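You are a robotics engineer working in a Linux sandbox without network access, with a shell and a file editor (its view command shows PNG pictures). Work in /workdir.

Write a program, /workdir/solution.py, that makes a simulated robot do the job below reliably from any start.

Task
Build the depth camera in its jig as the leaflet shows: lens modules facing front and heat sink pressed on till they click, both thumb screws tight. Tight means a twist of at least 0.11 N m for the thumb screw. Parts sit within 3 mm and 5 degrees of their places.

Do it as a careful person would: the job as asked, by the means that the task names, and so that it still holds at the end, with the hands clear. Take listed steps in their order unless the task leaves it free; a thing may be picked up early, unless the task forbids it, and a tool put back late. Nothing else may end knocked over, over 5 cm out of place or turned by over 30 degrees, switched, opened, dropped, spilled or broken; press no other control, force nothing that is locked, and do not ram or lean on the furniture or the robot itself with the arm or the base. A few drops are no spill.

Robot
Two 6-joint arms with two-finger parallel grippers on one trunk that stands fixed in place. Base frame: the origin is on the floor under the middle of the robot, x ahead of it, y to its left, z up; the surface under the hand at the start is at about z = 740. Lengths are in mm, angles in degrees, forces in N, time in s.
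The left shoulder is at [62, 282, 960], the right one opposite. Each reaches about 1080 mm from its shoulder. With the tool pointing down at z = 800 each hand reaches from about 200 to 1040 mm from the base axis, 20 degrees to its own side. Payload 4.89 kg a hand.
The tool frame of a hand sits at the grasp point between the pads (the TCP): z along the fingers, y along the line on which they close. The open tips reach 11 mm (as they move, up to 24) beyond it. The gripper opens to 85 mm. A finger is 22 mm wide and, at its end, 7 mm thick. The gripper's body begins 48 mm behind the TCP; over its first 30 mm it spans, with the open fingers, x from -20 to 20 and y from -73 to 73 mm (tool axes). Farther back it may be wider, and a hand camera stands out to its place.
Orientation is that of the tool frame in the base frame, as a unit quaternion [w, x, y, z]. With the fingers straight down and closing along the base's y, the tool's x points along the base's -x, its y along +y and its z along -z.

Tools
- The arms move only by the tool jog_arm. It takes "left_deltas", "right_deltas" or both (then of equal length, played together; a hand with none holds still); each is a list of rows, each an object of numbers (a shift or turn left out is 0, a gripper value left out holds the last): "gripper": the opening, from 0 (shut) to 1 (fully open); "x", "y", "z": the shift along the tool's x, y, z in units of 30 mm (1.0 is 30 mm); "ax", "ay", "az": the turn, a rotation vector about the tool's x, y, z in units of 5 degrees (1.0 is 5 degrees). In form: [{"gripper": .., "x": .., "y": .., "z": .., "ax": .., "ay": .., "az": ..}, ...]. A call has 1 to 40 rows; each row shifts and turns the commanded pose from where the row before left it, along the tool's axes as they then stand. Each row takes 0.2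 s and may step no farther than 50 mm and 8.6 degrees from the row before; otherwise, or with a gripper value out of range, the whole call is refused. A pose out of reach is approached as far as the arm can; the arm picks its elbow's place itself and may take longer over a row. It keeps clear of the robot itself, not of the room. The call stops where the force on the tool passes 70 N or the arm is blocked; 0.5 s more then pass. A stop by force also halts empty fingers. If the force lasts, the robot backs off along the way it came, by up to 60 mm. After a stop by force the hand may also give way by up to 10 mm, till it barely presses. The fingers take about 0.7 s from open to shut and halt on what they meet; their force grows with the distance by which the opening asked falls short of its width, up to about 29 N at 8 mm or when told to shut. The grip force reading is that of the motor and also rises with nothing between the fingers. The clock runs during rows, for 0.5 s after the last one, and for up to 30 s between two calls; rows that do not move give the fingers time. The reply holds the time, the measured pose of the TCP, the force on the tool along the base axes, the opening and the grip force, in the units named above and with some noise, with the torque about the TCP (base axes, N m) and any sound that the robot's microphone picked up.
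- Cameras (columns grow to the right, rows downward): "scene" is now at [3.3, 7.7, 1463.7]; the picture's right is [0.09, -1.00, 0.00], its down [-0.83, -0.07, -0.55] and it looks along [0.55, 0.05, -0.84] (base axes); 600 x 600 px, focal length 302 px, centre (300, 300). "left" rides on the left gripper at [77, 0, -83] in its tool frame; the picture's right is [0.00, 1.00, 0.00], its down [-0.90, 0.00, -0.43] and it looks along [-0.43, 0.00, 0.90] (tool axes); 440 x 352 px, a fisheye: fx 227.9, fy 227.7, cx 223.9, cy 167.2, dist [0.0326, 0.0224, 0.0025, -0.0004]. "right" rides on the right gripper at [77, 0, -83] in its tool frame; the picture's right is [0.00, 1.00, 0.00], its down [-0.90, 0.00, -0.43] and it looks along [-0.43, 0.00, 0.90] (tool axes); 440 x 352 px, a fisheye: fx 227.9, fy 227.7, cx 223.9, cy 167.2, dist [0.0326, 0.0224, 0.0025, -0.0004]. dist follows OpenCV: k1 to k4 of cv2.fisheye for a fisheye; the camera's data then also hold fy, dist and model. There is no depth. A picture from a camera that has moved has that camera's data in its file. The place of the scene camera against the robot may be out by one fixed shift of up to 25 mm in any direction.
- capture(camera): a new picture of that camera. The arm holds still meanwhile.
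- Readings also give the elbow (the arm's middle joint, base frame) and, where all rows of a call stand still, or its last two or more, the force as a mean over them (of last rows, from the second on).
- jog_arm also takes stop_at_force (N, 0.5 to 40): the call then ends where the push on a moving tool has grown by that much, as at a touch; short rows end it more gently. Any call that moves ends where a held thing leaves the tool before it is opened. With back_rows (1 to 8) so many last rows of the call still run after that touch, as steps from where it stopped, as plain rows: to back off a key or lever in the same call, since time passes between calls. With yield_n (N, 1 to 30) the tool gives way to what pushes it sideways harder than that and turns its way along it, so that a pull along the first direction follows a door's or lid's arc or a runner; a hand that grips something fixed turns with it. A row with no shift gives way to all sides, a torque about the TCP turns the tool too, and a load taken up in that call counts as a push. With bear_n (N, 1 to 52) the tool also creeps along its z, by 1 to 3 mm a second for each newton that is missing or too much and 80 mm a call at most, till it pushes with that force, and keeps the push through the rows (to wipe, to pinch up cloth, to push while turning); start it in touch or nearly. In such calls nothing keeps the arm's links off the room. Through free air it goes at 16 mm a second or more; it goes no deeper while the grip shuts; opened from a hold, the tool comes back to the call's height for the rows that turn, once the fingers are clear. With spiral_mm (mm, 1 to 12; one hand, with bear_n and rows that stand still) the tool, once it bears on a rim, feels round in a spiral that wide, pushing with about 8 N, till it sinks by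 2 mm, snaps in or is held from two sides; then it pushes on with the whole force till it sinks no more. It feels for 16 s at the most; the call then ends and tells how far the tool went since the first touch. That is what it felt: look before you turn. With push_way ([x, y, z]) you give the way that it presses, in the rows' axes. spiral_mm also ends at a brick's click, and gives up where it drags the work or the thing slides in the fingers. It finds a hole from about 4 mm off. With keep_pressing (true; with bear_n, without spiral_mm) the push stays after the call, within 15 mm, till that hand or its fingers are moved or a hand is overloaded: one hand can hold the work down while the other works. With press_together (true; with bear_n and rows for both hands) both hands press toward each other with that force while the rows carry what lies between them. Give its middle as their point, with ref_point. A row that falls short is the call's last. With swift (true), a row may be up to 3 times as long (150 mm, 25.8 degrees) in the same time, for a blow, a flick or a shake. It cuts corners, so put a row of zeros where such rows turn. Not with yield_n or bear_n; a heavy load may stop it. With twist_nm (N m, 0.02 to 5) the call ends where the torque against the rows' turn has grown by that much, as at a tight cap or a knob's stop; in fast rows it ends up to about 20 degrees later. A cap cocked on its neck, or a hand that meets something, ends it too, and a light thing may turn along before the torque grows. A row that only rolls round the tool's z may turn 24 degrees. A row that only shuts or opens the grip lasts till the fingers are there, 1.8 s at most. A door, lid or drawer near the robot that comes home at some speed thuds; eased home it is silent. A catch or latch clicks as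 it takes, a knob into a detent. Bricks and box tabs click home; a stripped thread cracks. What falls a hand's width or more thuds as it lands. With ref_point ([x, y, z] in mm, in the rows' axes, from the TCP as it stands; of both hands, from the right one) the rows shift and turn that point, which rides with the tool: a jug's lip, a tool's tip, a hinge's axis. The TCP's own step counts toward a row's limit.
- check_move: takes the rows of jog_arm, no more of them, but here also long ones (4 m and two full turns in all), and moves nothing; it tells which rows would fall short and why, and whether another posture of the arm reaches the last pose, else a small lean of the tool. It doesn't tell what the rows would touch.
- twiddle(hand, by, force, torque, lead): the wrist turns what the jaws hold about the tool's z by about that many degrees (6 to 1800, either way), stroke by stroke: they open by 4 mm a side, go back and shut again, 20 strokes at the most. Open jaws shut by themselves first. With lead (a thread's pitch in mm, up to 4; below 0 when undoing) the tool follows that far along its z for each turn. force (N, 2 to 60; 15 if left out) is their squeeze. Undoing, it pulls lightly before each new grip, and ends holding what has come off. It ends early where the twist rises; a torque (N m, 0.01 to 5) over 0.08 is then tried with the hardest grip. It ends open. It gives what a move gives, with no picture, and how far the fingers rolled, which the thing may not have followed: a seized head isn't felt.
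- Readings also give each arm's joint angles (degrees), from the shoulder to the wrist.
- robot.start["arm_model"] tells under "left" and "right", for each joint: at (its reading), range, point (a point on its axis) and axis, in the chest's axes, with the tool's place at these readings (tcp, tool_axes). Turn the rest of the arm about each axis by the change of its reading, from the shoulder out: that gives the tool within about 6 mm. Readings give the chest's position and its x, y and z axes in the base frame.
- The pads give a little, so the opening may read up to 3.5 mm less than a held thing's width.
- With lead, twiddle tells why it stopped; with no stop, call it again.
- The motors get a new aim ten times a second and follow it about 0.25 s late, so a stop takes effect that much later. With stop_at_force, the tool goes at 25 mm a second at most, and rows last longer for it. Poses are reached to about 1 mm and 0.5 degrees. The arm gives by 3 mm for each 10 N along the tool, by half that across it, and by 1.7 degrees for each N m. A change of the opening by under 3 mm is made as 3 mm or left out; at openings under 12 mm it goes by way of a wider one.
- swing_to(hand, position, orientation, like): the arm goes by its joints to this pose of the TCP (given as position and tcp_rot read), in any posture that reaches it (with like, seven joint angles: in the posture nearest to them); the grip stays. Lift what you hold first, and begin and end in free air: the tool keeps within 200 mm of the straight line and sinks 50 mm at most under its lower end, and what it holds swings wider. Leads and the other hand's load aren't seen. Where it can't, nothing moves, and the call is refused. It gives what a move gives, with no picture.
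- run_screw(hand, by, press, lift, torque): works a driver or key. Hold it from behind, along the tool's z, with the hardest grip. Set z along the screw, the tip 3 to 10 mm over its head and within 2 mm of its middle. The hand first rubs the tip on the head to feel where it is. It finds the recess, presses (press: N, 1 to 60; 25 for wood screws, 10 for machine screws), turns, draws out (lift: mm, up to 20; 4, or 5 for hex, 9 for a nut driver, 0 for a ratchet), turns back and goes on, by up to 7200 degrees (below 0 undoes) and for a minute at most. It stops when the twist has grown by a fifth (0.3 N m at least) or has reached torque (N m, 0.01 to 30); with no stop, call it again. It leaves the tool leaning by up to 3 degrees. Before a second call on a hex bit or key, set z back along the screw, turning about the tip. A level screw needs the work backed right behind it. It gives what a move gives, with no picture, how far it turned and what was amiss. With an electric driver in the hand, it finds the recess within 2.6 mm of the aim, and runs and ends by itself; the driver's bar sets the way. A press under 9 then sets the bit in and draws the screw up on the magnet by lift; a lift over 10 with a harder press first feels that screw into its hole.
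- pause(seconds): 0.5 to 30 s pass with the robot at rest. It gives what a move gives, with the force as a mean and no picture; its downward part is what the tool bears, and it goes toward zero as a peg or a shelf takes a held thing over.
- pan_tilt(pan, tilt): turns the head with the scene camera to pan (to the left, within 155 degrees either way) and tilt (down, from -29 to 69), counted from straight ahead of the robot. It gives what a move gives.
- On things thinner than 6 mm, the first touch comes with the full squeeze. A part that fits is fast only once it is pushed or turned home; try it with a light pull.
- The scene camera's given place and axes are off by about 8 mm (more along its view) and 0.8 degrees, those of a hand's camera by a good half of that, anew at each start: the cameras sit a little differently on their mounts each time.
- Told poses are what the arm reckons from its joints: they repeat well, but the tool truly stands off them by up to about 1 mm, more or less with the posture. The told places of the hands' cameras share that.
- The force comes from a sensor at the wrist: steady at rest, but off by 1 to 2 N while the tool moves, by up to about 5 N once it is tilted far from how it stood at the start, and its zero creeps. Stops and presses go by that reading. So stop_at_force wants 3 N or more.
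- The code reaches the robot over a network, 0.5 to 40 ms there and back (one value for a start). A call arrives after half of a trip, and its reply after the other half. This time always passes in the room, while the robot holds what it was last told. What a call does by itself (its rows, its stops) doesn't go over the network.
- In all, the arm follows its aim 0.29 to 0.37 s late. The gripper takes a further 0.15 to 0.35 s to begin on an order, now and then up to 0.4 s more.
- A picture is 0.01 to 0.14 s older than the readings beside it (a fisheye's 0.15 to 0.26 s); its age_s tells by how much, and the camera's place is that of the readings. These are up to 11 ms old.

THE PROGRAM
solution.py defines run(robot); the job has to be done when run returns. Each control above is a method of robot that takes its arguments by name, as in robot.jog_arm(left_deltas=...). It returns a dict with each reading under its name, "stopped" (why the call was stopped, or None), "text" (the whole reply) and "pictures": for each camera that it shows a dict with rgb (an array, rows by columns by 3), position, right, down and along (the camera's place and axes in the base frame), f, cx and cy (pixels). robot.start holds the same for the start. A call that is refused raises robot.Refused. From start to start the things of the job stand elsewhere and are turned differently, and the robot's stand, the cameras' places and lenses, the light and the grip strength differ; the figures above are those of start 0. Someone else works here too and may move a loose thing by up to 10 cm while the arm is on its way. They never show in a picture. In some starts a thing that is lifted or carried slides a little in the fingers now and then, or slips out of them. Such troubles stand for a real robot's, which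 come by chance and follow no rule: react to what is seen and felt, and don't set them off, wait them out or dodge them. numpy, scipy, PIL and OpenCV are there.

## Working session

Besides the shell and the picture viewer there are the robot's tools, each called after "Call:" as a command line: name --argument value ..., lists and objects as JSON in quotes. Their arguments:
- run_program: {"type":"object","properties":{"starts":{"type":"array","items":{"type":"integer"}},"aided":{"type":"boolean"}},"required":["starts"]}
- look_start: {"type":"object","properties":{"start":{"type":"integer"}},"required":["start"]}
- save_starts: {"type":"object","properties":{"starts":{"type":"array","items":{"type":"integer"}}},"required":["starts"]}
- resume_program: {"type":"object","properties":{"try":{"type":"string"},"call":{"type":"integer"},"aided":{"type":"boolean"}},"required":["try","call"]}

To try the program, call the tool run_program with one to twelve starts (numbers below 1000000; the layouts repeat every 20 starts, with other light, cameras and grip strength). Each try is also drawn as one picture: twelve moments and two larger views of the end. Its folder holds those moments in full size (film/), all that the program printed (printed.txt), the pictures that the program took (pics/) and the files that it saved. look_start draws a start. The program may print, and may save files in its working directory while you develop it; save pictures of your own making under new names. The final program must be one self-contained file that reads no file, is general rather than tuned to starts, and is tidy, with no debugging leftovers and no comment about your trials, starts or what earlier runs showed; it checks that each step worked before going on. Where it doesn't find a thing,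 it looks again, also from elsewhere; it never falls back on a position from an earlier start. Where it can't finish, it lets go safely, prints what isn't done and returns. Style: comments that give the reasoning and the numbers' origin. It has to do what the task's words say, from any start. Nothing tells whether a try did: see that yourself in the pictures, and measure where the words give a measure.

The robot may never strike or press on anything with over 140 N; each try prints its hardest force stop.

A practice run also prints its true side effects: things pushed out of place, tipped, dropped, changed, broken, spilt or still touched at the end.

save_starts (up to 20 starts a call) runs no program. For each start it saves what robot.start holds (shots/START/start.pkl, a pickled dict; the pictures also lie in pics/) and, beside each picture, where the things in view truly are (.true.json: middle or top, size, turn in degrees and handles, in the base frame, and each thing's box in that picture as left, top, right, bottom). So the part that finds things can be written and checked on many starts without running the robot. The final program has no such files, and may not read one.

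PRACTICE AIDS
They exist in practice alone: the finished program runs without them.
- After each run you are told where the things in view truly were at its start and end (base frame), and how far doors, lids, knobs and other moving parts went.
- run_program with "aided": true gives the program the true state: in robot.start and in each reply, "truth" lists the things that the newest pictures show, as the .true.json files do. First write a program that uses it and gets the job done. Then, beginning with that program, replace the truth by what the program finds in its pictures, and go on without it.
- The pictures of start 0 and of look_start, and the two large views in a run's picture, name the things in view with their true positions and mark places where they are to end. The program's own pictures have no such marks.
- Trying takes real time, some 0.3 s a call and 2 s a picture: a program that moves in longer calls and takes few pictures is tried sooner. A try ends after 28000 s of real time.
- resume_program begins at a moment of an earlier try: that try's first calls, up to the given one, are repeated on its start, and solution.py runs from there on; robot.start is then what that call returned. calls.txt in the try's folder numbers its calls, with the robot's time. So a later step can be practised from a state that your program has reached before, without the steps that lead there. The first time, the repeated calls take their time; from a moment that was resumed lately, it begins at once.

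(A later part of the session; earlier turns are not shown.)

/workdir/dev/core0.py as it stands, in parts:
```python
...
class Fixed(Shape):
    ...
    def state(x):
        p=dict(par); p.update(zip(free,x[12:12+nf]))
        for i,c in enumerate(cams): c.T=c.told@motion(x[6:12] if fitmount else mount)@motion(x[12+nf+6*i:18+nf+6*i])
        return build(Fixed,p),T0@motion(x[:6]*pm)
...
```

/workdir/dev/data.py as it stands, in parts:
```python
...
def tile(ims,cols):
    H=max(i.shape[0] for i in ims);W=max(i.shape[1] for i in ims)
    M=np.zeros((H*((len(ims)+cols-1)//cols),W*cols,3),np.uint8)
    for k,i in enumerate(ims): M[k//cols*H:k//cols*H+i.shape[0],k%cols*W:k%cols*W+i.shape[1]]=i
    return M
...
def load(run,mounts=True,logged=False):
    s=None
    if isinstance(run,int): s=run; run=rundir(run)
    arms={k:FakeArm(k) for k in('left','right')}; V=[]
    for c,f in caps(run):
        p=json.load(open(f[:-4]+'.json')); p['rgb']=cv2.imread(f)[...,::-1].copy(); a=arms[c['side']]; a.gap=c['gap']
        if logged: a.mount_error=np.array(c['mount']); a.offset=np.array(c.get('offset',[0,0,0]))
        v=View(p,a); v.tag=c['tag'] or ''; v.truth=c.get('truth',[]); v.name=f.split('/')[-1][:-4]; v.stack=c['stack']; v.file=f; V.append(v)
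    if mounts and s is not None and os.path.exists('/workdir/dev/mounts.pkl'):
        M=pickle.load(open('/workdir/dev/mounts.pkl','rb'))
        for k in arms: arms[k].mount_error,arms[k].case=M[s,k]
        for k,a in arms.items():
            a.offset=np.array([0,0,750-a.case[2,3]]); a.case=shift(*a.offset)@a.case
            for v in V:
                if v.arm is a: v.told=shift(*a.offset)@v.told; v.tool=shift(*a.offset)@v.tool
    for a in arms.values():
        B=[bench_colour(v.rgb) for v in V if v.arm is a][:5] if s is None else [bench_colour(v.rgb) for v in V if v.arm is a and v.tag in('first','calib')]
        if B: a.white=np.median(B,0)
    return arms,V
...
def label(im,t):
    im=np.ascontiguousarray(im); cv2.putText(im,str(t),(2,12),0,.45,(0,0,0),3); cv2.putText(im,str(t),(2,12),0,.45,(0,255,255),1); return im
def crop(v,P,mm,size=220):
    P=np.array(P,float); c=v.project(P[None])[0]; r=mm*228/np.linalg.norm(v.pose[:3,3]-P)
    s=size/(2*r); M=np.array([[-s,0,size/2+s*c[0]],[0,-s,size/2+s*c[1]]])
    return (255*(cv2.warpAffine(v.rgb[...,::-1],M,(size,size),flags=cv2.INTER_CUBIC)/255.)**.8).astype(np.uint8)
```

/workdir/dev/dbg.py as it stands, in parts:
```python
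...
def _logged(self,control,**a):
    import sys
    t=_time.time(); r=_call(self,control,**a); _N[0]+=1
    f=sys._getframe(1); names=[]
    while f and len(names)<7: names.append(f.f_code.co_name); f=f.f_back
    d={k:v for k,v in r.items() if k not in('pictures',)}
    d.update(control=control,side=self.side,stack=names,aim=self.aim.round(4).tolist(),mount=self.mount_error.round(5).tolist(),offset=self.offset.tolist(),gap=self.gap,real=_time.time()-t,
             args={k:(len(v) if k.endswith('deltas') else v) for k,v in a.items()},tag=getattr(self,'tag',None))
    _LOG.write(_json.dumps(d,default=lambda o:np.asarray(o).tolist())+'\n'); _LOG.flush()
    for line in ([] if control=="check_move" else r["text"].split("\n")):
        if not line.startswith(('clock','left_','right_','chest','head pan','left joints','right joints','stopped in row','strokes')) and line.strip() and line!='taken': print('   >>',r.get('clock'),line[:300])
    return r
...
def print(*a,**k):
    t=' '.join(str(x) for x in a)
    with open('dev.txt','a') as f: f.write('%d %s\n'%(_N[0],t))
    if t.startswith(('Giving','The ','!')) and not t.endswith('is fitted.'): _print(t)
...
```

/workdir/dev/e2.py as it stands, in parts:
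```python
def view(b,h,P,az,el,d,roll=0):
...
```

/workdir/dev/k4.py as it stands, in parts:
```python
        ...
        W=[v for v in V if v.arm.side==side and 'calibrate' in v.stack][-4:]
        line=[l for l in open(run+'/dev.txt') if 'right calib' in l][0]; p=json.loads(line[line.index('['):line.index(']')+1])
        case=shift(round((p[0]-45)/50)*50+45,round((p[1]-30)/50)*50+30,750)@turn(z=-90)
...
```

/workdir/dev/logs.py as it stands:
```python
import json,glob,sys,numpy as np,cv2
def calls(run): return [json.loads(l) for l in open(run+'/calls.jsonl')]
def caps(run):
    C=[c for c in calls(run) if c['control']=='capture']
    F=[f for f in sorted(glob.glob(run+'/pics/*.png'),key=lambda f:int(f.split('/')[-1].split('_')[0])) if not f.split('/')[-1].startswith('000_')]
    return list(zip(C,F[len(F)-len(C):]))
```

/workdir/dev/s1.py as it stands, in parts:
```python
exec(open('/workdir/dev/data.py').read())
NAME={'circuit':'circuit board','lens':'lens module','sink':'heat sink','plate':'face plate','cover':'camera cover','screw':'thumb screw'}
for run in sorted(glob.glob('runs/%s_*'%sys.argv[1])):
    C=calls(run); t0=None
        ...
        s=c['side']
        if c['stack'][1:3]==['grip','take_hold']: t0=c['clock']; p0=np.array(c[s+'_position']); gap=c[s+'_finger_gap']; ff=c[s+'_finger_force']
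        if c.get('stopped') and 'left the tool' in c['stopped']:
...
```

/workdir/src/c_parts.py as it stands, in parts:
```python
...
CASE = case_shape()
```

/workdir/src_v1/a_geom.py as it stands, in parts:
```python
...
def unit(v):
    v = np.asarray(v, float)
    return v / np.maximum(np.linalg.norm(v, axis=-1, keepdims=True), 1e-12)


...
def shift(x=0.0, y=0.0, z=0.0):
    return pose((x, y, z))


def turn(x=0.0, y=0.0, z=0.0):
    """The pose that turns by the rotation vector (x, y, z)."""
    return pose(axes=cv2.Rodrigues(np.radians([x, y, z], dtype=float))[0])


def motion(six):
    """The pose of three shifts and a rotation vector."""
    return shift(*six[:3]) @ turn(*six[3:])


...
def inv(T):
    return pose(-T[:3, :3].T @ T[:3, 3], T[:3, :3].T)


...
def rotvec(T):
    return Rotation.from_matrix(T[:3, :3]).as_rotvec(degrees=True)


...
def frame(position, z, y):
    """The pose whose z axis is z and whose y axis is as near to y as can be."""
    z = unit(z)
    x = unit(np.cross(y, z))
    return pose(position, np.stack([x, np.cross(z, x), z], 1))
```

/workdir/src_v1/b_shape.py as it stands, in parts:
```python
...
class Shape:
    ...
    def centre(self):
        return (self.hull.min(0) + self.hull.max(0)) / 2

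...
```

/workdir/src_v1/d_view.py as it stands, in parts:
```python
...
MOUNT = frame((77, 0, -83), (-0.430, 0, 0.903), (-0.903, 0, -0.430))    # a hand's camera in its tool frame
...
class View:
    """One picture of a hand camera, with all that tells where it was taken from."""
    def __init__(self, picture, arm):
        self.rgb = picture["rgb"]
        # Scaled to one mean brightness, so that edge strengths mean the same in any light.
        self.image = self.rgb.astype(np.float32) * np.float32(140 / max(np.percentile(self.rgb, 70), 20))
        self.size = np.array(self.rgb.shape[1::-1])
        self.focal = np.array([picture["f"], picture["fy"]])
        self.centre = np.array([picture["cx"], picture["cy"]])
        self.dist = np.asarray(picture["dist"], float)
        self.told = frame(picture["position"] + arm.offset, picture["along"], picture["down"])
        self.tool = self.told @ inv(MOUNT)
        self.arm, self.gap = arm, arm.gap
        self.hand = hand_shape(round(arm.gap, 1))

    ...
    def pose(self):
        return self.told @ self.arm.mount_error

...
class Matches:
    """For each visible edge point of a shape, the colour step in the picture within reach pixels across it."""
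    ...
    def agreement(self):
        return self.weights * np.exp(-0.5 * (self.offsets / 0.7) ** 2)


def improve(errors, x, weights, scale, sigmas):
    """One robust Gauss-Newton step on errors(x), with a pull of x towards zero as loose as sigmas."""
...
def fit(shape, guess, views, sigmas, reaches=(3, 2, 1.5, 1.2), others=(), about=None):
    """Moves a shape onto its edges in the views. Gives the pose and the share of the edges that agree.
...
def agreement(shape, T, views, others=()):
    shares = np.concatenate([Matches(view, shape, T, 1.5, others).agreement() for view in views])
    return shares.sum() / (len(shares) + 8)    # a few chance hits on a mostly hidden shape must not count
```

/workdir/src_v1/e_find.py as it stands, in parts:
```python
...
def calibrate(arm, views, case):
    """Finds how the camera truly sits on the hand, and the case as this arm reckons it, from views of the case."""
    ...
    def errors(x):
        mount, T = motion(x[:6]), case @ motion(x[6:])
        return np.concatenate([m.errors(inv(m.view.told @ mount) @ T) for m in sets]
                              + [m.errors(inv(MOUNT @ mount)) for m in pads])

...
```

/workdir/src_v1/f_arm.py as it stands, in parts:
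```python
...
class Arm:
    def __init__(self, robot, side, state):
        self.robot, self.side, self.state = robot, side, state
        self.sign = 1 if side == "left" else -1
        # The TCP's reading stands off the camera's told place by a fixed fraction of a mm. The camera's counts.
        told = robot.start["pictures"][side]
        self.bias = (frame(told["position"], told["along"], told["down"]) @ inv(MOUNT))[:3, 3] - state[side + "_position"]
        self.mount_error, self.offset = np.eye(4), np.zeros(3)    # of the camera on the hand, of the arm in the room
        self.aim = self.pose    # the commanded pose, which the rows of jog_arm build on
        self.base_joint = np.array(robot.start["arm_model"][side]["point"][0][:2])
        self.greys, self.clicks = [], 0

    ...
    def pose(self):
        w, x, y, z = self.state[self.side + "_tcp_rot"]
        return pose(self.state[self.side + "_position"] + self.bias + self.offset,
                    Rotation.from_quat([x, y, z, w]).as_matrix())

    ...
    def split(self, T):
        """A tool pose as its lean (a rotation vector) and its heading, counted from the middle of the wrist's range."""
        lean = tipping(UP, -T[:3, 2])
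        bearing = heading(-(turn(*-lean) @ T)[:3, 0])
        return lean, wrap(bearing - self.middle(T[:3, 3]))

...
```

```bash
cd /workdir && cat > dev/k5.py <<'EOF'
exec(open('/workdir/dev/data.py').read())
np.set_printoptions(suppress=True,linewidth=200)
R=pickle.load(open('dev/K4.pkl','rb'))
def padonly(arm,views,x0,sig):
    x=np.zeros(10); x[:6]=x0[:6]; x[6]=x0[12]
    f0=views[0].focal.copy(); c0=views[0].centre.copy(); d0=views[0].dist.copy()
    def setf(x):
        for v in views: v.focal=f0*(1+x[6]/100); v.centre=c0+x[7:9]; v.dist=d0+[x[9]/100,0,0,0]
    def errors(x):
        setf(x); return np.concatenate([m.errors(inv(MOUNT@motion(x[:6]))) for m in pads])
    for reach in (2,1.5,1.2,1.2):
        arm.mount_error=motion(x[:6]); setf(x)
        pads=[Matches(v,v.hand,v.tool,reach) for v in views]
        x=improve(errors,x,np.concatenate([10*m.weights for m in pads]),.5*reach,[4,4,16,.5,.5,.5]+sig)
    arm.mount_error=motion(x[:6]); setf(x)
    e=errors(x); w=np.concatenate([m.weights for m in pads])
    a=np.mean([agreement(v.hand,v.tool,[v]) for v in views]); setf(np.zeros(10)); return x,a,np.sqrt(np.average(np.minimum(e**2,.5),weights=w))
i=0; out=[]
for run in sorted(glob.glob('runs/016_*')):
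    arms,V=load(run,logged=True)
    for side in arms:
        a=arms[side]; a.offset=np.zeros(3)
        W=[v for v in V if v.arm.side==side and 'calibrate' in v.stack][-4:]
        x0=R['f'][i][0]; e=1e-3
        A=padonly(a,W,x0,[e]*4); B=padonly(a,W,x0,[5,e,e,e])
        out.append((x0[2],'%s %s joint mz %.1f f %.2f | pads: mz %.1f rms %.3f | pads+f mz %.1f f %.2f rms %.3f'%(run[-2:],side[0],x0[2],x0[12],A[0][2],A[2],B[0][2],B[0][6],B[2]))); i+=1
for o in sorted(out): print(o[1])
EOF
time python3 dev/k5.py
```

```text
51 r joint mz -9.0 f -0.67 | pads: mz -9.8 rms 0.208 | pads+f mz -8.3 f -1.31 rms 0.212
43 l joint mz -8.5 f -2.29 | pads: mz -11.0 rms 0.161 | pads+f mz -10.3 f -0.60 rms 0.160
42 r joint mz -7.8 f -3.08 | pads: mz -11.2 rms 0.180 | pads+f mz -9.9 f -1.17 rms 0.180
49 r joint mz -3.7 f -0.65 | pads: mz -4.5 rms 0.251 | pads+f mz -2.9 f -1.41 rms 0.246
49 l joint mz -3.5 f -0.63 | pads: mz -4.3 rms 0.212 | pads+f mz -4.1 f -0.14 rms 0.211
47 l joint mz -2.3 f -0.92 | pads: mz -3.2 rms 0.176 | pads+f mz -1.6 f -1.49 rms 0.167
44 l joint mz -1.8 f -0.62 | pads: mz -2.6 rms 0.186 | pads+f mz -2.0 f -0.51 rms 0.186
40 l joint mz -1.8 f -1.52 | pads: mz -3.6 rms 0.175 | pads+f mz -2.7 f -0.75 rms 0.175
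48 l joint mz -0.8 f -0.68 | pads: mz -1.5 rms 0.222 | pads+f mz -1.0 f -0.47 rms 0.221
43 r joint mz -0.4 f 0.44 | pads: mz -0.1 rms 0.179 | pads+f mz -0.0 f -0.01 rms 0.177
50 l joint mz 0.3 f -0.27 | pads: mz -0.0 rms 0.172 | pads+f mz 0.5 f -0.47 rms 0.170
45 l joint mz 0.9 f -0.30 | pads: mz 0.5 rms 0.156 | pads+f mz 1.1 f -0.57 rms 0.155
42 l joint mz 1.6 f -0.57 | pads: mz 0.9 rms 0.161 | pads+f mz 1.1 f -0.15 rms 0.159
48 r joint mz 1.8 f -0.37 | pads: mz 1.4 rms 0.191 | pads+f mz 3.1 f -1.61 rms 0.182
45 r joint mz 4.4 f -0.68 | pads: mz 3.7 rms 0.202 | pads+f mz 5.4 f -1.62 rms 0.198
50 r joint mz 4.7 f -0.27 | pads: mz 4.5 rms 0.193 | pads+f mz 6.8 f -2.25 rms 0.189
41 r joint mz 4.8 f -0.27 | pads: mz 4.5 rms 0.166 | pads+f mz 5.9 f -1.41 rms 0.152
47 r joint mz 5.5 f -0.42 | pads: mz 5.1 rms 0.197 | pads+f mz 7.5 f -2.21 rms 0.183
46 l joint mz 7.3 f -0.57 | pads: mz 6.8 rms 0.234 | pads+f mz 8.1 f -1.21 rms 0.231
41 l joint mz 7.5 f -0.49 | pads: mz 7.0 rms 0.240 | pads+f mz 7.1 f -0.19 rms 0.240
44 r joint mz 7.5 f -0.63 | pads: mz 6.9 rms 0.206 | pads+f mz 8.4 f -1.44 rms 0.198
40 r joint mz 7.7 f -0.78 | pads: mz 6.9 rms 0.157 | pads+f mz 8.3 f -1.34 rms 0.150
46 r joint mz 8.2 f -0.07 | pads: mz 8.2 rms 0.259 | pads+f mz 10.2 f -1.99 rms 0.247
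51 l joint mz 8.7 f -0.53 | pads: mz 8.2 rms 0.195 | pads+f mz 9.4 f -1.23 rms 0.187
real	0m16.624s
user	0m15.680s
sys	0m1.128s
```

```bash
cd /workdir && cat > dev/k6.py <<'EOF'
exec(open('/workdir/dev/data.py').read())
np.set_printoptions(suppress=True,linewidth=200)
for run,side,c in (('runs/016_start42','right',(695,-20,750)),('runs/016_start43','left',(545,-20,750)),('runs/016_start40','left',(695,30,750)),('runs/016_start51','right',(645,30,750))):
    arms,V=load(run,logged=True)
    a=arms[side]; off=a.offset.copy(); case=shift(*c)@turn(z=-90)
    W=[v for v in V if v.arm.side==side]
    print(run,side,off.round(2))
    k=0
    for v in W:
        if 'survey' not in v.stack and 'insert' not in v.stack: continue
        if 'insert' in v.stack:
            k+=1
            if k>1: continue
        if 'calibrate' not in v.stack: v.told=shift(*-off)@v.told; v.tool=shift(*-off)@v.tool
        eye=v.pose[:3,3]; d=np.array(c)-eye
        T,s=max((fit(CASE,shift(*(unit(d)*t))@case,[v],[10,10,10,.5,.5,1],(4,3,2,1.5,1.2)) for t in (-5,0,5,10,15)),key=lambda r:r[1])
        e=T[:3,3]-c
        print('  ',v.name,v.stack[2:4],'dist %.0f along %.1f (%.1f%%)'%(np.linalg.norm(d),e@unit(d),100*(e@unit(d))/np.linalg.norm(d)),e.round(1),'%.2f'%s)
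EOF
time python3 dev/k6.py
```

```text
runs/016_start42 right [0.   0.   4.86]
   004_right ['calibrate', 'survey'] dist 339 along 5.3 (1.6%) [-2.1 -0.3 -6.2] 0.74
   007_right ['calibrate', 'survey'] dist 234 along 5.5 (2.4%) [ 0.2  0.5 -5.6] 0.80
   009_right ['calibrate', 'survey'] dist 234 along 5.0 (2.2%) [ 0.5  0.2 -5.1] 0.77
   012_right ['calibrate', 'survey'] dist 189 along 4.5 (2.4%) [ 2.4 -0.1 -3.9] 0.77
   014_right ['calibrate', 'survey'] dist 232 along 5.2 (2.2%) [-0.   0.1 -5.4] 0.87
   017_right ['calibrate', 'survey'] dist 380 along 6.2 (1.6%) [-2.  -0.1 -8.4] 0.78
   019_right ['calibrate', 'survey'] dist 233 along 5.6 (2.4%) [ 0.4  0.5 -5.6] 0.84
   022_right ['calibrate', 'survey'] dist 238 along 5.4 (2.3%) [ 0.4 -0.1 -5.6] 0.75
   024_right ['calibrate', 'survey'] dist 198 along 4.6 (2.3%) [ 2.3 -0.2 -4.1] 0.76
   027_right ['calibrate', 'survey'] dist 233 along 5.0 (2.1%) [ 0.2 -0.1 -5.1] 0.79
   030_right ['survey', 'run'] dist 357 along 3.6 (1.0%) [-1.7 -0.7 -4.9] 0.82
   032_right ['survey', 'run'] dist 458 along -0.6 (-0.1%) [-1.5 -3.5 -2.9] 0.76
   258_right ['insert', 'attempt'] dist 209 along 5.0 (2.4%) [ 0.2  1.3 -5. ] 0.86
runs/016_start43 left [ 1.43 -0.2   2.85]
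   023_left ['calibrate', 'survey'] dist 233 along 3.0 (1.3%) [-0.8 -0.2 -3.1] 0.85
   026_left ['calibrate', 'survey'] dist 234 along 2.6 (1.1%) [-0.7 -0.1 -2.9] 0.77
   028_left ['calibrate', 'survey'] dist 189 along 2.2 (1.2%) [ 1.1  0.  -1.9] 0.78
   031_left ['calibrate', 'survey'] dist 233 along 3.3 (1.4%) [-0.8  0.1 -3.4] 0.86
   034_left ['survey', 'run'] dist 358 along 1.4 (0.4%) [-3.   0.1 -2.5] 0.85
   036_left ['survey', 'run'] dist 459 along -0.6 (-0.1%) [-2.7  1.8 -1.4] 0.76
   058_left ['insert', 'attempt'] dist 192 along 3.3 (1.7%) [-0.8  0.7 -3.3] 0.82
runs/016_start40 left [0.05 0.82 0.07]
   022_left ['calibrate', 'survey'] dist 226 along 0.3 (0.1%) [ 0.  -0.2 -0.3] 0.85
   025_left ['calibrate', 'survey'] dist 226 along 0.3 (0.2%) [ 0.  -0.3 -0.3] 0.80
   027_left ['calibrate', 'survey'] dist 181 along -0.3 (-0.1%) [ 0.6 -0.4  0.7] 0.78
   030_left ['calibrate', 'survey'] dist 225 along 0.7 (0.3%) [-0.1 -0.1 -0.7] 0.84
   033_left ['survey', 'run'] dist 356 along -0.1 (-0.0%) [-0.5  0.  -0. ] 0.89
   035_left ['survey', 'run'] dist 458 along -2.5 (-0.6%) [-1.1  2.1  1.3] 0.81
   057_left ['insert', 'attempt'] dist 187 along 0.3 (0.2%) [-0.  -0.4 -0.2] 0.84
runs/016_start51 right [0.   0.   0.25]
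   003_right ['calibrate', 'survey'] dist 323 along 0.8 (0.2%) [-0.3 -0.1 -0.8] 0.68
   006_right ['calibrate', 'survey'] dist 233 along 0.7 (0.3%) [ 0.  -0.1 -0.8] 0.81
   008_right ['calibrate', 'survey'] dist 233 along 0.1 (0.1%) [ 0.1 -0.2 -0.1] 0.76
   011_right ['calibrate', 'survey'] dist 188 along -0.2 (-0.1%) [-0.1 -0.1  0.1] 0.74
   013_right ['calibrate', 'survey'] dist 232 along 0.7 (0.3%) [ 0.1 -0.2 -0.7] 0.81
   016_right ['survey', 'run'] dist 361 along -1.7 (-0.5%) [-0.7 -0.6  1.5] 0.81
   018_right ['survey', 'run'] dist 462 along -4.0 (-0.9%) [ 0.2 -3.5  2.2] 0.75
   353_right ['insert', 'attempt'] dist 212 along 0.5 (0.2%) [-0.2 -0.1 -0.7] 0.85
real	0m11.764s
user	0m11.375s
sys	0m0.576s
```

```bash
cd /workdir && cat > dev/k7.py <<'EOF'
exec(open('/workdir/dev/data.py').read())
np.set_printoptions(suppress=True,linewidth=200)
for run in sorted(glob.glob('runs/016_*')):
    out=[]
    for side in ('left','right'):
        D=[]
        for c,f in caps(run):
            if c['side']!=side: continue
            p=json.load(open(f[:-4]+'.json')); w,x,y,z=c[side+'_tcp_rot']
            T=pose(c[side+'_position'],Rotation.from_quat([x,y,z,w]).as_matrix())
            M=inv(MOUNT)@inv(T)@frame(p['position'],p['along'],p['down'])
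            t=frame(p['position'],p['along'],p['down'])@inv(MOUNT)
            D.append(np.r_[(inv(T)@t)[:3,3],(t-T)[:3,3],rotvec(inv(T)@t)])
        D=np.array(D); out.append('%s tool %s sd %s base sd %s rot %s'%(side[0],D[:,:3].mean(0).round(1),D[:,:3].std(0).round(1),D[:,3:6].std(0).round(1),D[:,6:].mean(0).round(2)))
    print(run[-2:],' | '.join(out))
EOF
python3 dev/k7.py
```

```text
Traceback (most recent call last):
  File "/workdir/dev/k7.py", line 9, in <module>
    p=json.load(open(f[:-4]+'.json')); w,x,y,z=c[side+'_tcp_rot']
                                               ~^^^^^^^^^^^^^^^^^
KeyError: 'left_tcp_rot'
```

```bash
cd /workdir && python3 - <<'EOF'
import re
s=open('dev/k7.py').read()
s=s.replace("""        for c,f in caps(run):
            if c['side']!=side: continue
""","""        C=calls(run); st={}
        for k,c in enumerate(C):
            if 'clock' in c and side+'_tcp_rot' in c: st=c
            c['st']=st
        for c,(_,f) in zip([c for c in C if c['control']=='capture'],caps(run)):
            if c['side']!=side: continue
            c=c['st']
""")
open('dev/k7.py','w').write(s)
EOF
python3 dev/k7.py; python3 -c "
import json
for l in open('runs/016_start42/calls.jsonl'):
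    c=json.loads(l)
    if c['control']=='capture': print([k for k in c]); print(c['text']); break"
```

```text
40 l tool [-0.6  0.  -0.7] sd [0.3 0.5 0.2] base sd [0.2 0.2 0.2] rot [ 0.02 -0.1   0.06] | r tool [-0.3 -0.2  0.1] sd [0.2 0.2 0.2] base sd [0.2 0.2 0.2] rot [ 0.04 -0.09  0.07]
41 l tool [ 0.4  0.6 -0.6] sd [0.5 0.4 0.2] base sd [0.2 0.2 0.2] rot [-0.07 -0.06 -0.05] | r tool [-0.2  0.1  0.3] sd [0.2 0.1 0.2] base sd [0.2 0.2 0.2] rot [-0.05 -0.08 -0.05]
42 l tool [ 0.2  0.  -0.6] sd [0.3 0.4 0.1] base sd [0.2 0.2 0.1] rot [ 0.04 -0.03  0.05] | r tool [-2.2 -0.1  4.8] sd [0.2 0.2 0.1] base sd [1.  1.5 0.4] rot [0.01 0.01 0.06]
43 l tool [-1.3  0.   2.4] sd [0.3 0.4 0.1] base sd [0.7 1.3 0.4] rot [ 0.02 -0.07 -0.  ] | r tool [ 1.  -0.1  0.8] sd [0.2 0.1 0.1] base sd [0.4 0.4 0.2] rot [ 0.02 -0.06  0.03]
44 l tool [-0.5  0.3 -0.5] sd [0.2 0.4 0.2] base sd [0.2 0.2 0.2] rot [-0.02 -0.04 -0.1 ] | r tool [-0.2  0.2  0.2] sd [0.2 0.2 0.1] base sd [0.2 0.2 0.2] rot [-0.02 -0.05 -0.1 ]
45 l tool [-0.1 -0.4 -0.5] sd [0.3 0.2 0.2] base sd [0.2 0.2 0.2] rot [ 0.03 -0.02 -0.02] | r tool [-0.2  0.   0.2] sd [0.2 0.1 0.2] base sd [0.2 0.2 0.2] rot [ 0.03 -0.02 -0.01]
46 l tool [-0.4  0.3 -0.4] sd [0.3 0.3 0.2] base sd [0.2 0.2 0.2] rot [ 0.03  0.03 -0.04] | r tool [-0.1  0.   0.4] sd [0.2 0.2 0.2] base sd [0.2 0.2 0.2] rot [-0.    0.03 -0.04]
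47 l tool [-0.1  0.6 -0.7] sd [0.4 0.2 0.2] base sd [0.1 0.2 0.2] rot [-0.   -0.01 -0.02] | r tool [-0.1  0.   0.3] sd [0.2 0.2 0.2] base sd [0.2 0.2 0.2] rot [-0.01 -0.02 -0.03]
48 l tool [-0.5 -0.2 -0.5] sd [0.3 0.3 0.2] base sd [0.2 0.2 0.2] rot [ 0.03  0.02 -0.02] | r tool [-0.   0.   0.3] sd [0.2 0.1 0.2] base sd [0.2 0.2 0.1] rot [ 0.02  0.02 -0.02]
49 l tool [ 0.1  0.3 -0.5] sd [0.4 0.4 0.2] base sd [0.2 0.2 0.2] rot [-0.04 -0.02 -0.06] | r tool [-0.1  0.2  0.2] sd [0.2 0.1 0.2] base sd [0.2 0.2 0.2] rot [-0.06 -0.04 -0.04]
50 l tool [-0.5 -0.2 -0.5] sd [0.3 0.3 0.2] base sd [0.1 0.2 0.1] rot [ 0.02 -0.    0.02] | r tool [-0.1 -0.   0.3] sd [0.1 0.2 0.1] base sd [0.1 0.2 0.1] rot [ 0.01 -0.   -0.  ]
51 l tool [-0.1 -0.4 -0.5] sd [0.4 0.2 0.2] base sd [0.2 0.2 0.2] rot [ 0.03 -0.02  0.02] | r tool [-0.1 -0.   0.2] sd [0.2 0.1 0.2] base sd [0.2 0.2 0.2] rot [ 0.03 -0.    0.03]
['stopped', 'text', 'taken', 'truth', 'control', 'side', 'stack', 'aim', 'mount', 'offset', 'gap', 'real', 'args', 'tag']
taken
```

```bash
cd /workdir && cat > dev/k8.py <<'EOF'
exec(open('/workdir/dev/data.py').read())
np.set_printoptions(suppress=True,linewidth=200)
R={}
for run in sorted(glob.glob('runs/016_*')):
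    arms,V=load(run,logged=True); C=calls(run); st={}
    for c in C:
        if 'left_tcp_rot' in c: st=c
        c['st']=st
    for c,v in zip([c for c in C if c['control']=='capture'],V):
        s=v.arm.side; c=c['st']; w,x,y,z=c[s+'_tcp_rot']; v.tcp=pose(c[s+'_position'],Rotation.from_quat([x,y,z,w]).as_matrix())
    line=[l for l in open(run+'/dev.txt') if 'right calib' in l][0]; p=json.loads(line[line.index('['):line.index(']')+1])
    case=shift(round((p[0]-45)/50)*50+45,round((p[1]-30)/50)*50+30,750)@turn(z=-90)
    for side,a in arms.items():
        W=[v for v in V if v.arm.side==side and 'calibrate' in v.stack][-4:]
        told=[v.told.copy() for v in W]
        A=np.vstack([np.c_[np.eye(3),v.told[:3,2]] for v in W]); b=np.concatenate([(v.tool-v.tcp)[:3,3] for v in W]); d=np.linalg.lstsq(A,b,rcond=None)[0]
        for name in ('told','tcp'):
            for v,t in zip(W,told):
                v.told=t@shift(z=-d[3]) if name=='told' else v.tcp@MOUNT; v.tool=v.told@inv(MOUNT)
            a.mount_error=np.eye(4); T,s=calibrate(a,W,case)
            R.setdefault(name,[]).append([*(T-case)[:3,3]+(d[:3] if name=='tcp' else 0),*[agreement(CASE,T,[v]) for v in W],d[3]])
print(C[5]['text'][:400])
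for n,r in R.items(): r=np.array(r); print(n,r.mean(0).round(3),r.std(0).round(2),r.min(0).round(2))
print(r[:,-1].round(1))
EOF
python3 dev/k8.py
```

```text
clock: 13.7
left_position: [419.9, 480.1, 999.0]
left_tcp_rot: [0.0, 0.001, 1.0, 0.0]
left_ft_force: [0.1, -0.4, -0.1]
left_mean force: [0.11, -0.33, -0.19]
left_torque: [0.09, 0.02, 0.0]
left_finger_gap: 85.3
left_finger_force: 0.0
left_joint angles: [-31.0, -18.2, 0.0, 126.4, 108.3, 90.1, -31.1]
left_elbow: [-50.0, 346.0, 1364.0]
right_position: [659.3, 29.0, 880.4]
right_tcp_rot: [-0.001, -0.00
told [-0.014 -0.039  0.156  0.833  0.777  0.732  0.832  0.547] [0.49 0.46 0.74 0.03 0.03 0.05 0.03 1.33] [-0.81 -1.1  -2.48  0.76  0.69  0.58  0.77 -1.89]
tcp [-0.037 -0.004  0.177  0.831  0.776  0.737  0.829  0.547] [0.51 0.45 0.76 0.03 0.03 0.04 0.03 1.33] [-1.   -1.06 -2.57  0.77  0.71  0.63  0.78 -1.89]
[ 0.2  0.6  0.2  0.   0.3  5.6  3.6 -1.9  0.3  0.2  0.2  0.3  0.2  0.3  0.5  0.2  0.4  0.2  0.6  0.4  0.2  0.3  0.   0.4]
```

```bash
cd /workdir && sed -i "s/^print(C\[5\].*//; s/^print(r\[:,-1\].*/print((r[:,:3]).round(1).T); print(r[:,5].round(2))/; s/\[\*(T-case)\[:3,3\]+(d\[:3\] if name=='tcp' else 0)/[*(T-case)[:3,3]/" dev/k8.py && python3 dev/k8.py
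```

```text
told [-0.014 -0.039  0.156  0.833  0.777  0.732  0.832  0.547] [0.49 0.46 0.74 0.03 0.03 0.05 0.03 1.33] [-0.81 -1.1  -2.48  0.76  0.69  0.58  0.77 -1.89]
tcp [-0.059 -0.021 -0.136  0.831  0.776  0.737  0.829  0.547] [0.43 0.41 0.37 0.03 0.03 0.04 0.03 1.33] [-1.12 -0.91 -0.72  0.77  0.71  0.63  0.78 -1.89]
[[-1.1 -0.2  0.   0.6  0.2  0.3 -0.4  0.4  0.5 -0.  -0.1 -0.  -0.7 -0.2  0.3  0.2 -0.  -0.3  0.   0.5  0.4 -0.8 -0.7 -0. ]
 [-0.1  0.8 -0.4  0.2  0.1  0.3  0.1 -0.2 -0.3 -0.4 -0.2 -0.2 -0.9 -0.1 -0.3 -0.   0.5  0.7 -0.  -0.  -0.1  0.8 -0.5 -0.1]
 [-0.6 -0.   0.1  0.7  0.1 -0.7 -0.6 -0.1  0.6 -0.1 -0.6 -0.3  0.4 -0.2 -0.1  0.1 -0.3 -0.2 -0.1  0.1 -0.4 -0.5 -0.4 -0. ]]
[0.63 0.79 0.77 0.73 0.71 0.73 0.75 0.65 0.76 0.77 0.77 0.69 0.73 0.69 0.79 0.79 0.77 0.78 0.7  0.73 0.75 0.75 0.73 0.72]
```

```bash
cd /workdir && python3 - <<'EOF'
import re
s=open('src/d_view.py').read()
s=s.replace('''        self.told = frame(picture["position"] + arm.offset, picture["along"], picture["down"])
        self.tool = self.told @ inv(MOUNT)
        self.arm, self.gap = arm, arm.gap
''','''        self.arm, self.tool, self.gap = arm, arm.pose, arm.gap
''')
s=s.replace('''        return self.told @ self.arm.mount_error''','''        # The place told with the picture is some mm out; the tool's reading and the calibrated mount are not.
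        return self.tool @ MOUNT @ self.arm.mount_error''')
open('src/d_view.py','w').write(s)
s=open('src/e_find.py').read()
s=s.replace('''        mount, T = motion(x[:6]), case @ motion(x[6:])
        return np.concatenate([m.errors(inv(m.view.told @ mount) @ T) for m in sets]
                              + [m.errors(inv(MOUNT @ mount)) for m in pads])''','''        mount, T = MOUNT @ motion(x[:6]), case @ motion(x[6:])
        return np.concatenate([m.errors(inv(m.view.tool @ mount) @ T) for m in sets]
                              + [m.errors(inv(mount)) for m in pads])''')
open('src/e_find.py','w').write(s)
s=open('src/f_arm.py').read()
s=s.replace('''        # The TCP's reading stands off the camera's told place by a fixed fraction of a mm. The camera's counts.
        told = robot.start["pictures"][side]
        self.bias = (frame(told["position"], told["along"], told["down"]) @ inv(MOUNT))[:3, 3] - state[side + "_position"]
''','')
s=s.replace('''        return pose(self.state[self.side + "_position"] + self.bias + self.offset,
                    Rotation.from_quat([x, y, z, w]).as_matrix())''','''        return pose(self.state[self.side + "_position"] + self.offset, Rotation.from_quat([x, y, z, w]).as_matrix())''')
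open('src/f_arm.py','w').write(s)
s=open('dev/data.py').read()
s=s.replace('''    for c,f in caps(run):
        p=json''','''    C=calls(run); st={}
    for n,c in enumerate(C):
        if 'left_tcp_rot' in c: st=c
        c['st']=st; c['n']=n+1
    for c,(_,f) in zip([c for c in C if c['control']=='capture'],caps(run)):
        p=json''')
s=s.replace('''        v=View(p,a); v.tag''','''        w,x,y,z=c['st'].get(a.side+'_tcp_rot',[0,0,1,0]); a.pose=pose(np.array(c['st'].get(a.side+'_position',[0,0,0]))+a.offset,Rotation.from_quat([x,y,z,w]).as_matrix())
        if 'bias' not in c:  # logs made while the told place counted
            a.pose=frame(p['position']+a.offset,p['along'],p['down'])@inv(MOUNT)
        v=View(p,a); v.call=c['n']; v.tag''')
s=s.replace("v.told=shift(*a.offset)@v.told; ","")
open('dev/data.py','w').write(s)
s=open('dev/dbg.py').read()
s=s.replace("d.update(control=control,","d.update(bias=0,control=control,")
open('dev/dbg.py','w').write(s)
EOF
grep -n "told" src/*.py | cut -c1-150; cat > dev/k9.py <<'EOF'
exec(open('/workdir/dev/data.py').read())
arms,V=load('runs/016_start40',logged=True)
ims=[label(crop(v,(553,-164,760),60,420),v.name) for v in V if 195<=v.call<=206 and v.arm.side=='right'][-3:]
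ims+=[label(crop(v,(538,-164,750),60,420),v.name) for v in V if 220<=v.call<=228][-3:]
cv2.imwrite('v/a.png',tile(ims,3))
EOF
python3 dev/k9.py; sed -n '/^49[0-9] /,$p' runs/016_start45/dev.txt | cut -c1-200 | grep -v twiddled | head -50
```

```text
src/d_view.py:8:# A paint is told by the log ratios of red and of blue to green, after dividing by the bench's grey. Light and
src/d_view.py:43:        # The place told with the picture is some mm out; the tool's reading and the calibrated mount are not.
src/g_table.py:62:        """One pose for all those that can't be told apart."""
src/j_job.py:88:        # A rim and the rest before the click are too near in height to be told apart by a touch.
491 gripped 17.7 34.5 [ 2.04  1.36 -1.05] missed [-0.32 -0.76 -0.18]
495 The right thumb screw: the right arm stopped: stopped in row 11 (right hand): the held thing left the tool; the commanded pose is now the measured one.
499 sightings right thumb screw [(1.51, [616.0, -87.0, 749.0]), (0.29, [500.0, 28.0, 758.0]), (0.32, [607.0, 25.0, 758.0])]
508 make_out right thumb screw [616. -87. 749.] -> [618.45, -87.76, 748.89] [-106.47, 26.58, 115.7] tilt 85 sure 0.68
511 plan right thumb screw cost 159 open 31.6 seating True pick [603.1, -79.59, 771.55] [37.62, 150.67, -8.42] lean 25 roll -48 end [592.67, 61.96, 813.41] [91.68, -90.05, 52.93] lean 60 roll 60 room 
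513 hover right thumb screw [0.01, -0.07, 0.09] [0.11, 0.0, -0.01] share 0.68 paint 0.78
515 gripped 17.7 34.9 [-1.15  0.67  0.63] missed [ 0.24 -0.16 -0.23]
518 in hand right thumb screw tight [-0.5, -0.07, -0.0] [0.01, 0.05, -0.0] 0.39 loose [-1.15, 0.09, 0.33] [-0.01, 6.29, -0.01] 0.53 paint 0.72 gap 17.7
518 base [-0.3, 0.07, 0.0] [-0.0, 0.0, 0.01] 0.63
520 lowered 2.61 aside [0.0, 0.0, 0.0] [0.0, 0.0, 0.0] dxy [0.06 0.42] F [ 1.9  1.4 -1.2] [-0.11, -0.34, 0.44]
523 in hand right thumb screw tight [-0.23, 0.02, -0.0] [-0.0, -0.02, 0.0] 0.32 loose [0.64, -0.01, 0.0] [0.0, -10.67, 0.0] 0.50 paint 0.56 gap 17.1
523 base [-0.16, 0.08, -0.0] [0.0, -0.0, -0.25] 0.67
524    >> 966.5 right hand out of reach, approached as far as the arm can: row 4 (row 4: joint 3 at its end (1 is at the shoulder); short by 3.0 mm and 2.0 degrees)
525    >> 967.3 right hand out of reach, approached as far as the arm can: row 1 (row 1: joint 3 at its end (1 is at the shoulder); short by 7.0 mm and 4.0 degrees)
525 lowered 15.04 aside [1.2, 0.0, 0.0] [0.0, 0.0, 0.0] dxy [-1.53 -2.25] F [-1.  -0.5  0.3] [0.02, -0.4, 0.69]
529    >> 972.6 right hand out of reach, approached as far as the arm can: row 4 (row 4: joint 3 at its end (1 is at the shoulder); short by 10.0 mm and 0.0 degrees)
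529 The right thumb screw: the right arm stopped: stopped in row 4 (right hand): the held thing left the tool; the commanded pose is now the measured one.
533 sightings right thumb screw [(0.74, [723.0, 206.0, 748.0]), (0.72, [713.0, 185.0, 748.0]), (0.76, [714.0, 187.0, 748.0])]
544 make_out right thumb screw [714. 187. 748.] -> [718.39, 180.86, 764.2] [12.56, 62.67, -20.29] tilt 64 sure 0.30
556 make_out right thumb screw [723. 206. 748.] -> [730.11, 196.06, 760.71] [14.63, 59.79, -24.83] tilt 61 sure 0.27
568 make_out right thumb screw [713. 185. 748.] -> [727.51, 176.56, 759.73] [13.13, 68.15, -19.1] tilt 69 sure 0.14
572 sightings right thumb screw [(0.21, [497.0, 23.0, 747.0]), (0.3, [606.0, 28.0, 758.0]), (0.26, [606.0, 28.0, 758.0]), (-0.7, [483.0, 128.0, 761.0]), (-0.67, [622.0, 153.0, 752.0])]
581 make_out right thumb screw [606.  28. 758.] -> [607.92, 30.91, 755.23] [69.03, 69.45, -69.02] tilt 90 sure 0.00
590 make_out right thumb screw [606.  28. 758.] -> [605.32, 30.8, 749.0] [70.23, 68.67, -70.23] tilt 90 sure 0.10
599 make_out right thumb screw [497.  23. 747.] -> [485.09, 19.72, 744.67] [-61.2, 52.49, 84.07] tilt 72 sure 0.21
604 sightings right thumb screw [(-0.46, [475.0, 29.0, 759.0]), (-0.0, [612.0, 69.0, 753.0]), (-0.02, [494.0, 132.0, 758.0]), (-0.03, [605.0, 133.0, 760.0]), (-0.12, [605.0, 133.0, 759.0])]
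614 make_out right thumb screw [612.  69. 753.] -> [603.21, 41.41, 759.31] [-0.18, 80.33, 0.21] tilt 80 sure 0.00
623 make_out right thumb screw [494. 132. 758.] -> [484.66, 128.8, 752.42] [-82.93, 81.4, 60.72] tilt 108 sure 0.26
632 make_out right thumb screw [605. 133. 760.] -> [606.82, 128.4, 757.36] [-69.31, 69.27, 69.31] tilt 90 sure 0.00
644 sightings right thumb screw [(-0.05, [488.0, 18.0, 750.0]), (0.13, [607.0, 18.0, 763.0])]
653 make_out right thumb screw [607.  18. 763.] -> [603.44, 26.51, 750.3] [0.33, 90.0, -0.33] tilt 90 sure 0.00
662 make_out right thumb screw [488.  18. 750.] -> [483.19, 22.66, 744.61] [-40.31, 38.63, 85.89] tilt 50 sure 0.21
675 sightings right thumb screw [(-0.29, [483.0, 141.0, 752.0]), (-0.14, [607.0, 139.0, 761.0]), (-0.23, [607.0, 138.0, 761.0])]
685 make_out right thumb screw [607. 139. 761.] -> [603.55, 133.28, 755.25] [0.74, 90.01, -0.74] tilt 90 sure 0.27
694 make_out right thumb screw [607. 138. 761.] -> [608.01, 128.77, 749.0] [-72.25, 67.33, 72.24] tilt 90 sure 0.23
703 make_out right thumb screw [483. 141. 752.] -> [486.79, 124.28, 749.0] [-126.72, 1.22, 126.72] tilt 90 sure 0.08
703 The right thumb screw: the right thumb screw is nowhere to be seen.
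703 Giving up: the right thumb screw could not be fitted. Not fitted: right thumb screw.
```

View /workdir/v/a.png

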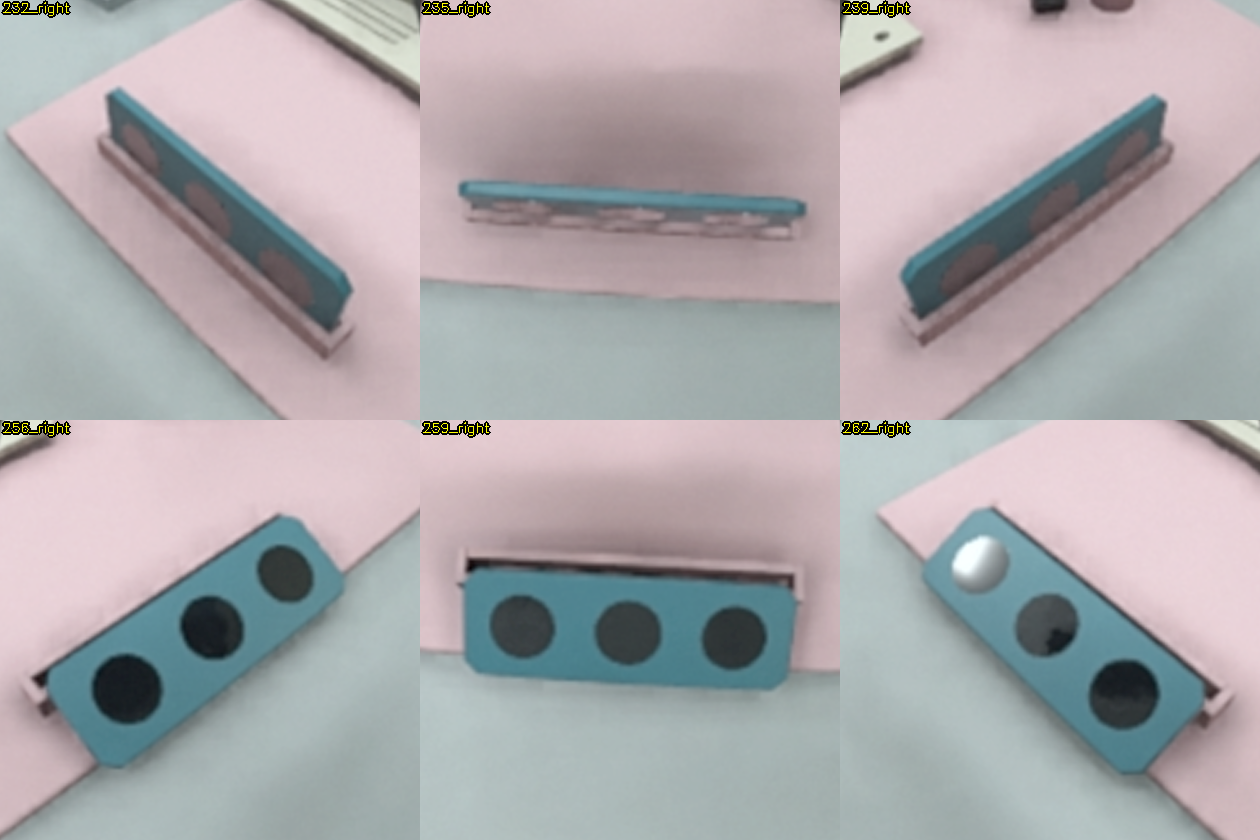

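```bash
cd /workdir && cat runs/016_start45/printed.txt | cut -c1-300 | tail; ls runs/016_start45/film; python3 - <<'EOF'
import json
C=[json.loads(l) for l in open('/workdir/runs/016_start45/calls.jsonl')]
for k in range(516,545):
    c=C[k]; print(k+1,c['control'],c.get('clock'),c.get('right_position'),c.get('heard'),[(t['centre'],t['tilt']) for t in c.get('truth',[]) if t['name']=='thumb screw'])
EOF
```

```text
The circuit board: the left arm stopped: stopped in row 5 (left hand): the held thing left the tool; the commanded pose is now the measured one.
The cover: it does not go into its seat.
The right thumb screw: the right arm stopped: stopped in row 11 (right hand): the held thing left the tool; the commanded pose is now the measured one.
The right thumb screw: the right arm stopped: stopped in row 4 (right hand): the held thing left the tool; the commanded pose is now the measured one.
The right thumb screw: the right thumb screw is nowhere to be seen.
Giving up: the right thumb screw could not be fitted. Not fitted: right thumb screw.
00_0s.png
01_43s.png
02_81s.png
03_120s.png
04_177s.png
05_255s.png
06_399s.png
07_551s.png
08_795s.png
09_942s.png
10_1107s.png
11_1233s.png
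517 jog_arm 956.7 [592.2, 62.3, 839.6] None [([593.0, 40.0, 820.0], 5)]
518 capture None None None [([593.0, 40.0, 820.0], 5)]
519 jog_arm 958.6 [592.3, 62.4, 821.6] None [([593.0, 40.0, 802.0], 5)]
520 jog_arm 961.5 [592.4, 62.4, 816.3] None [([593.0, 40.0, 797.0], 0)]
521 jog_arm 963.1 [592.8, 61.6, 826.4] None [([593.0, 39.0, 807.0], 1)]
522 jog_arm 964.8 [592.6, 61.8, 838.9] None [([593.0, 39.0, 819.0], 1)]
523 capture None None None [([593.0, 39.0, 819.0], 1)]
524 jog_arm 966.5 [591.6, 61.1, 824.4] None [([592.0, 36.0, 808.0], 7)]
525 jog_arm 967.3 [590.8, 60.2, 824.3] None [([591.0, 35.0, 808.0], 7)]
526 jog_arm 968.9 [590.8, 59.9, 834.2] None [([591.0, 35.0, 818.0], 7)]
527 jog_arm 969.9 [592.6, 61.5, 838.3] None [([674.0, -188.0, 763.0], 87)]
528 jog_arm 971.2 [592.6, 61.5, 838.5] None [([864.0, -24.0, 752.0], 89)]
529 jog_arm 972.6 [590.8, 82.5, 851.1] None [([865.0, -23.0, 752.0], 88)]
530 jog_arm 977.6 [585.8, 1.7, 960.1] None [([865.0, -23.0, 752.0], 88)]
531 capture None None None [([593.0, 120.0, 792.0], 0)]
532 jog_arm 979.5 [585.4, 121.5, 960.3] None [([593.0, 120.0, 792.0], 0)]
533 capture None None None [([593.0, 120.0, 792.0], 0)]
534 check_move None None None [([593.0, 120.0, 792.0], 0)]
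535 jog_arm 984.5 [710.1, 182.7, 831.1] None [([593.0, 120.0, 792.0], 0)]
536 capture None None None [([593.0, 120.0, 792.0], 0)]
537 check_move None None None [([593.0, 120.0, 792.0], 0)]
538 check_move None None None [([593.0, 120.0, 792.0], 0)]
539 check_move None None None [([593.0, 120.0, 792.0], 0)]
540 jog_arm 987.2 [729.7, 186.7, 829.6] None [([593.0, 120.0, 792.0], 0)]
541 capture None None None [([593.0, 120.0, 792.0], 0)]
542 check_move None None None [([593.0, 120.0, 792.0], 0)]
543 jog_arm 989.8 [709.9, 191.0, 831.4] None [([593.0, 120.0, 792.0], 0)]
544 capture None None None [([593.0, 120.0, 792.0], 0)]
545 check_move None None None [([593.0, 120.0, 792.0], 0)]
```

```bash
cd /workdir && cat > dev/k10.py <<'EOF'
exec(open('/workdir/dev/data.py').read())
NAME={'circuit':'circuit board','lens':'lens module','sink':'heat sink','plate':'face plate','cover':'camera cover','screw':'thumb screw'}
for run in sorted(glob.glob('runs/%s_*'%sys.argv[1])):
    C=calls(run); D=open(run+'/dev.txt').read().split('\n')
    for k,c in enumerate(C):
        s=c['side']
        if c['stack'][1:3]==['grip','take_hold']: p0=np.array(c[s+'_position']); k0=k
        if c.get('stopped') and 'left the tool' in c['stopped'] and 'take_hold' not in c['stack']:
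            p=np.array(c[s+'_position'])
            nm=[l for l in D if l and int(l.split()[0])<=k and ' plan ' in l][-1]; nm=[v for a,v in NAME.items() if a in nm.split('cost')[0]][0]
            before=[t for c2 in C[:k0] for t in c2.get('truth',[]) if t['name']==nm][-12:]
            me=min(before,key=lambda t:np.linalg.norm(t['centre']-p0))
            after=[t for c2 in C[k+1:k+14] if c2['control']=='capture' for t in c2.get('truth',[]) if t['name']==nm and all(np.linalg.norm(np.subtract(t['centre'],b['centre']))>3 for b in before if np.linalg.norm(np.subtract(b['centre'],me['centre']))>8)]
            print(run[-2:],k+1,nm,'from',me['centre'],'hand d',(p-p0).round(),'->',[(np.subtract(t['centre'],me['centre']).tolist(),t['tilt']) for t in (after[:1]+after[-1:])], [c2.get('heard') for c2 in C[k:k+3]])
EOF
python3 dev/k10.py 016
```

```text
40 212 face plate from [554.0, -164.0, 761.0] hand d [20. 50. 52.] -> [([-17.0, 0.0, -10.0], 115), ([-17.0, 0.0, -10.0], 115)] [None, None, None]
42 444 face plate from [586.0, -233.0, 761.0] hand d [ 0. -1. 43.] -> [([14.0, 56.0, 0.0], 0), ([14.0, 56.0, 0.0], 0)] [None, None, None]
42 504 face plate from [600.0, -177.0, 761.0] hand d [ 40. 158.  29.] -> [([39.0, 157.0, 9.0], 0), ([39.0, 157.0, 9.0], 0)] [None, None, None]
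45 44 circuit board from [414.0, 105.0, 753.0] hand d [40. -7. 55.] -> [([9.0, -4.0, 1.0], 6), ([9.0, -4.0, 1.0], 6)] [None, None, None]
45 493 thumb screw from [529.0, -175.0, 754.0] hand d [17. 87. 75.] -> [([87.0, 89.0, -5.0], 90), ([87.0, 89.0, -5.0], 90)] [None, None, None]
45 527 thumb screw from [616.0, -86.0, 749.0] hand d [-10. 141.  67.] -> [] [None, None, None]
47 142 lens module from [576.0, 293.0, 754.0] hand d [  54. -162.   51.] -> [([30.0, -91.0, 0.0], 0), ([30.0, -91.0, 0.0], 0)] [None, None, None]
47 293 thumb screw from [711.0, -256.0, 756.0] hand d [ 3. 36. 66.] -> [([-2.0, 15.0, -2.0], 90), ([-2.0, 15.0, -2.0], 90)] [None, None, None]
47 315 thumb screw from [709.0, -241.0, 754.0] hand d [ 12. 248.  80.] -> [([115.0, 211.0, -5.0], 90), ([115.0, 211.0, -5.0], 90)] [None, None, None]
49 160 lens module from [561.0, 96.0, 749.0] hand d [ 58. -14.  56.] -> [([31.0, -8.0, 0.0], 0), ([31.0, -8.0, 0.0], 0)] [None, None, None]
51 142 lens module from [564.0, 318.0, 754.0] hand d [  43. -318.   44.] -> [([80.0, -321.0, 15.0], 90), ([80.0, -321.0, 15.0], 90)] [None, None, None]
51 177 lens module from [644.0, -3.0, 769.0] hand d [-55. 357.  36.] -> [([-41.0, 335.0, -15.0], 90), ([-41.0, 335.0, -15.0], 90)] [None, None, None]
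51 220 lens module from [575.0, 393.0, 754.0] hand d [   9. -116.   51.] -> [([5.0, -45.0, 0.0], 0), ([5.0, -45.0, 0.0], 0)] [None, None, None]
```

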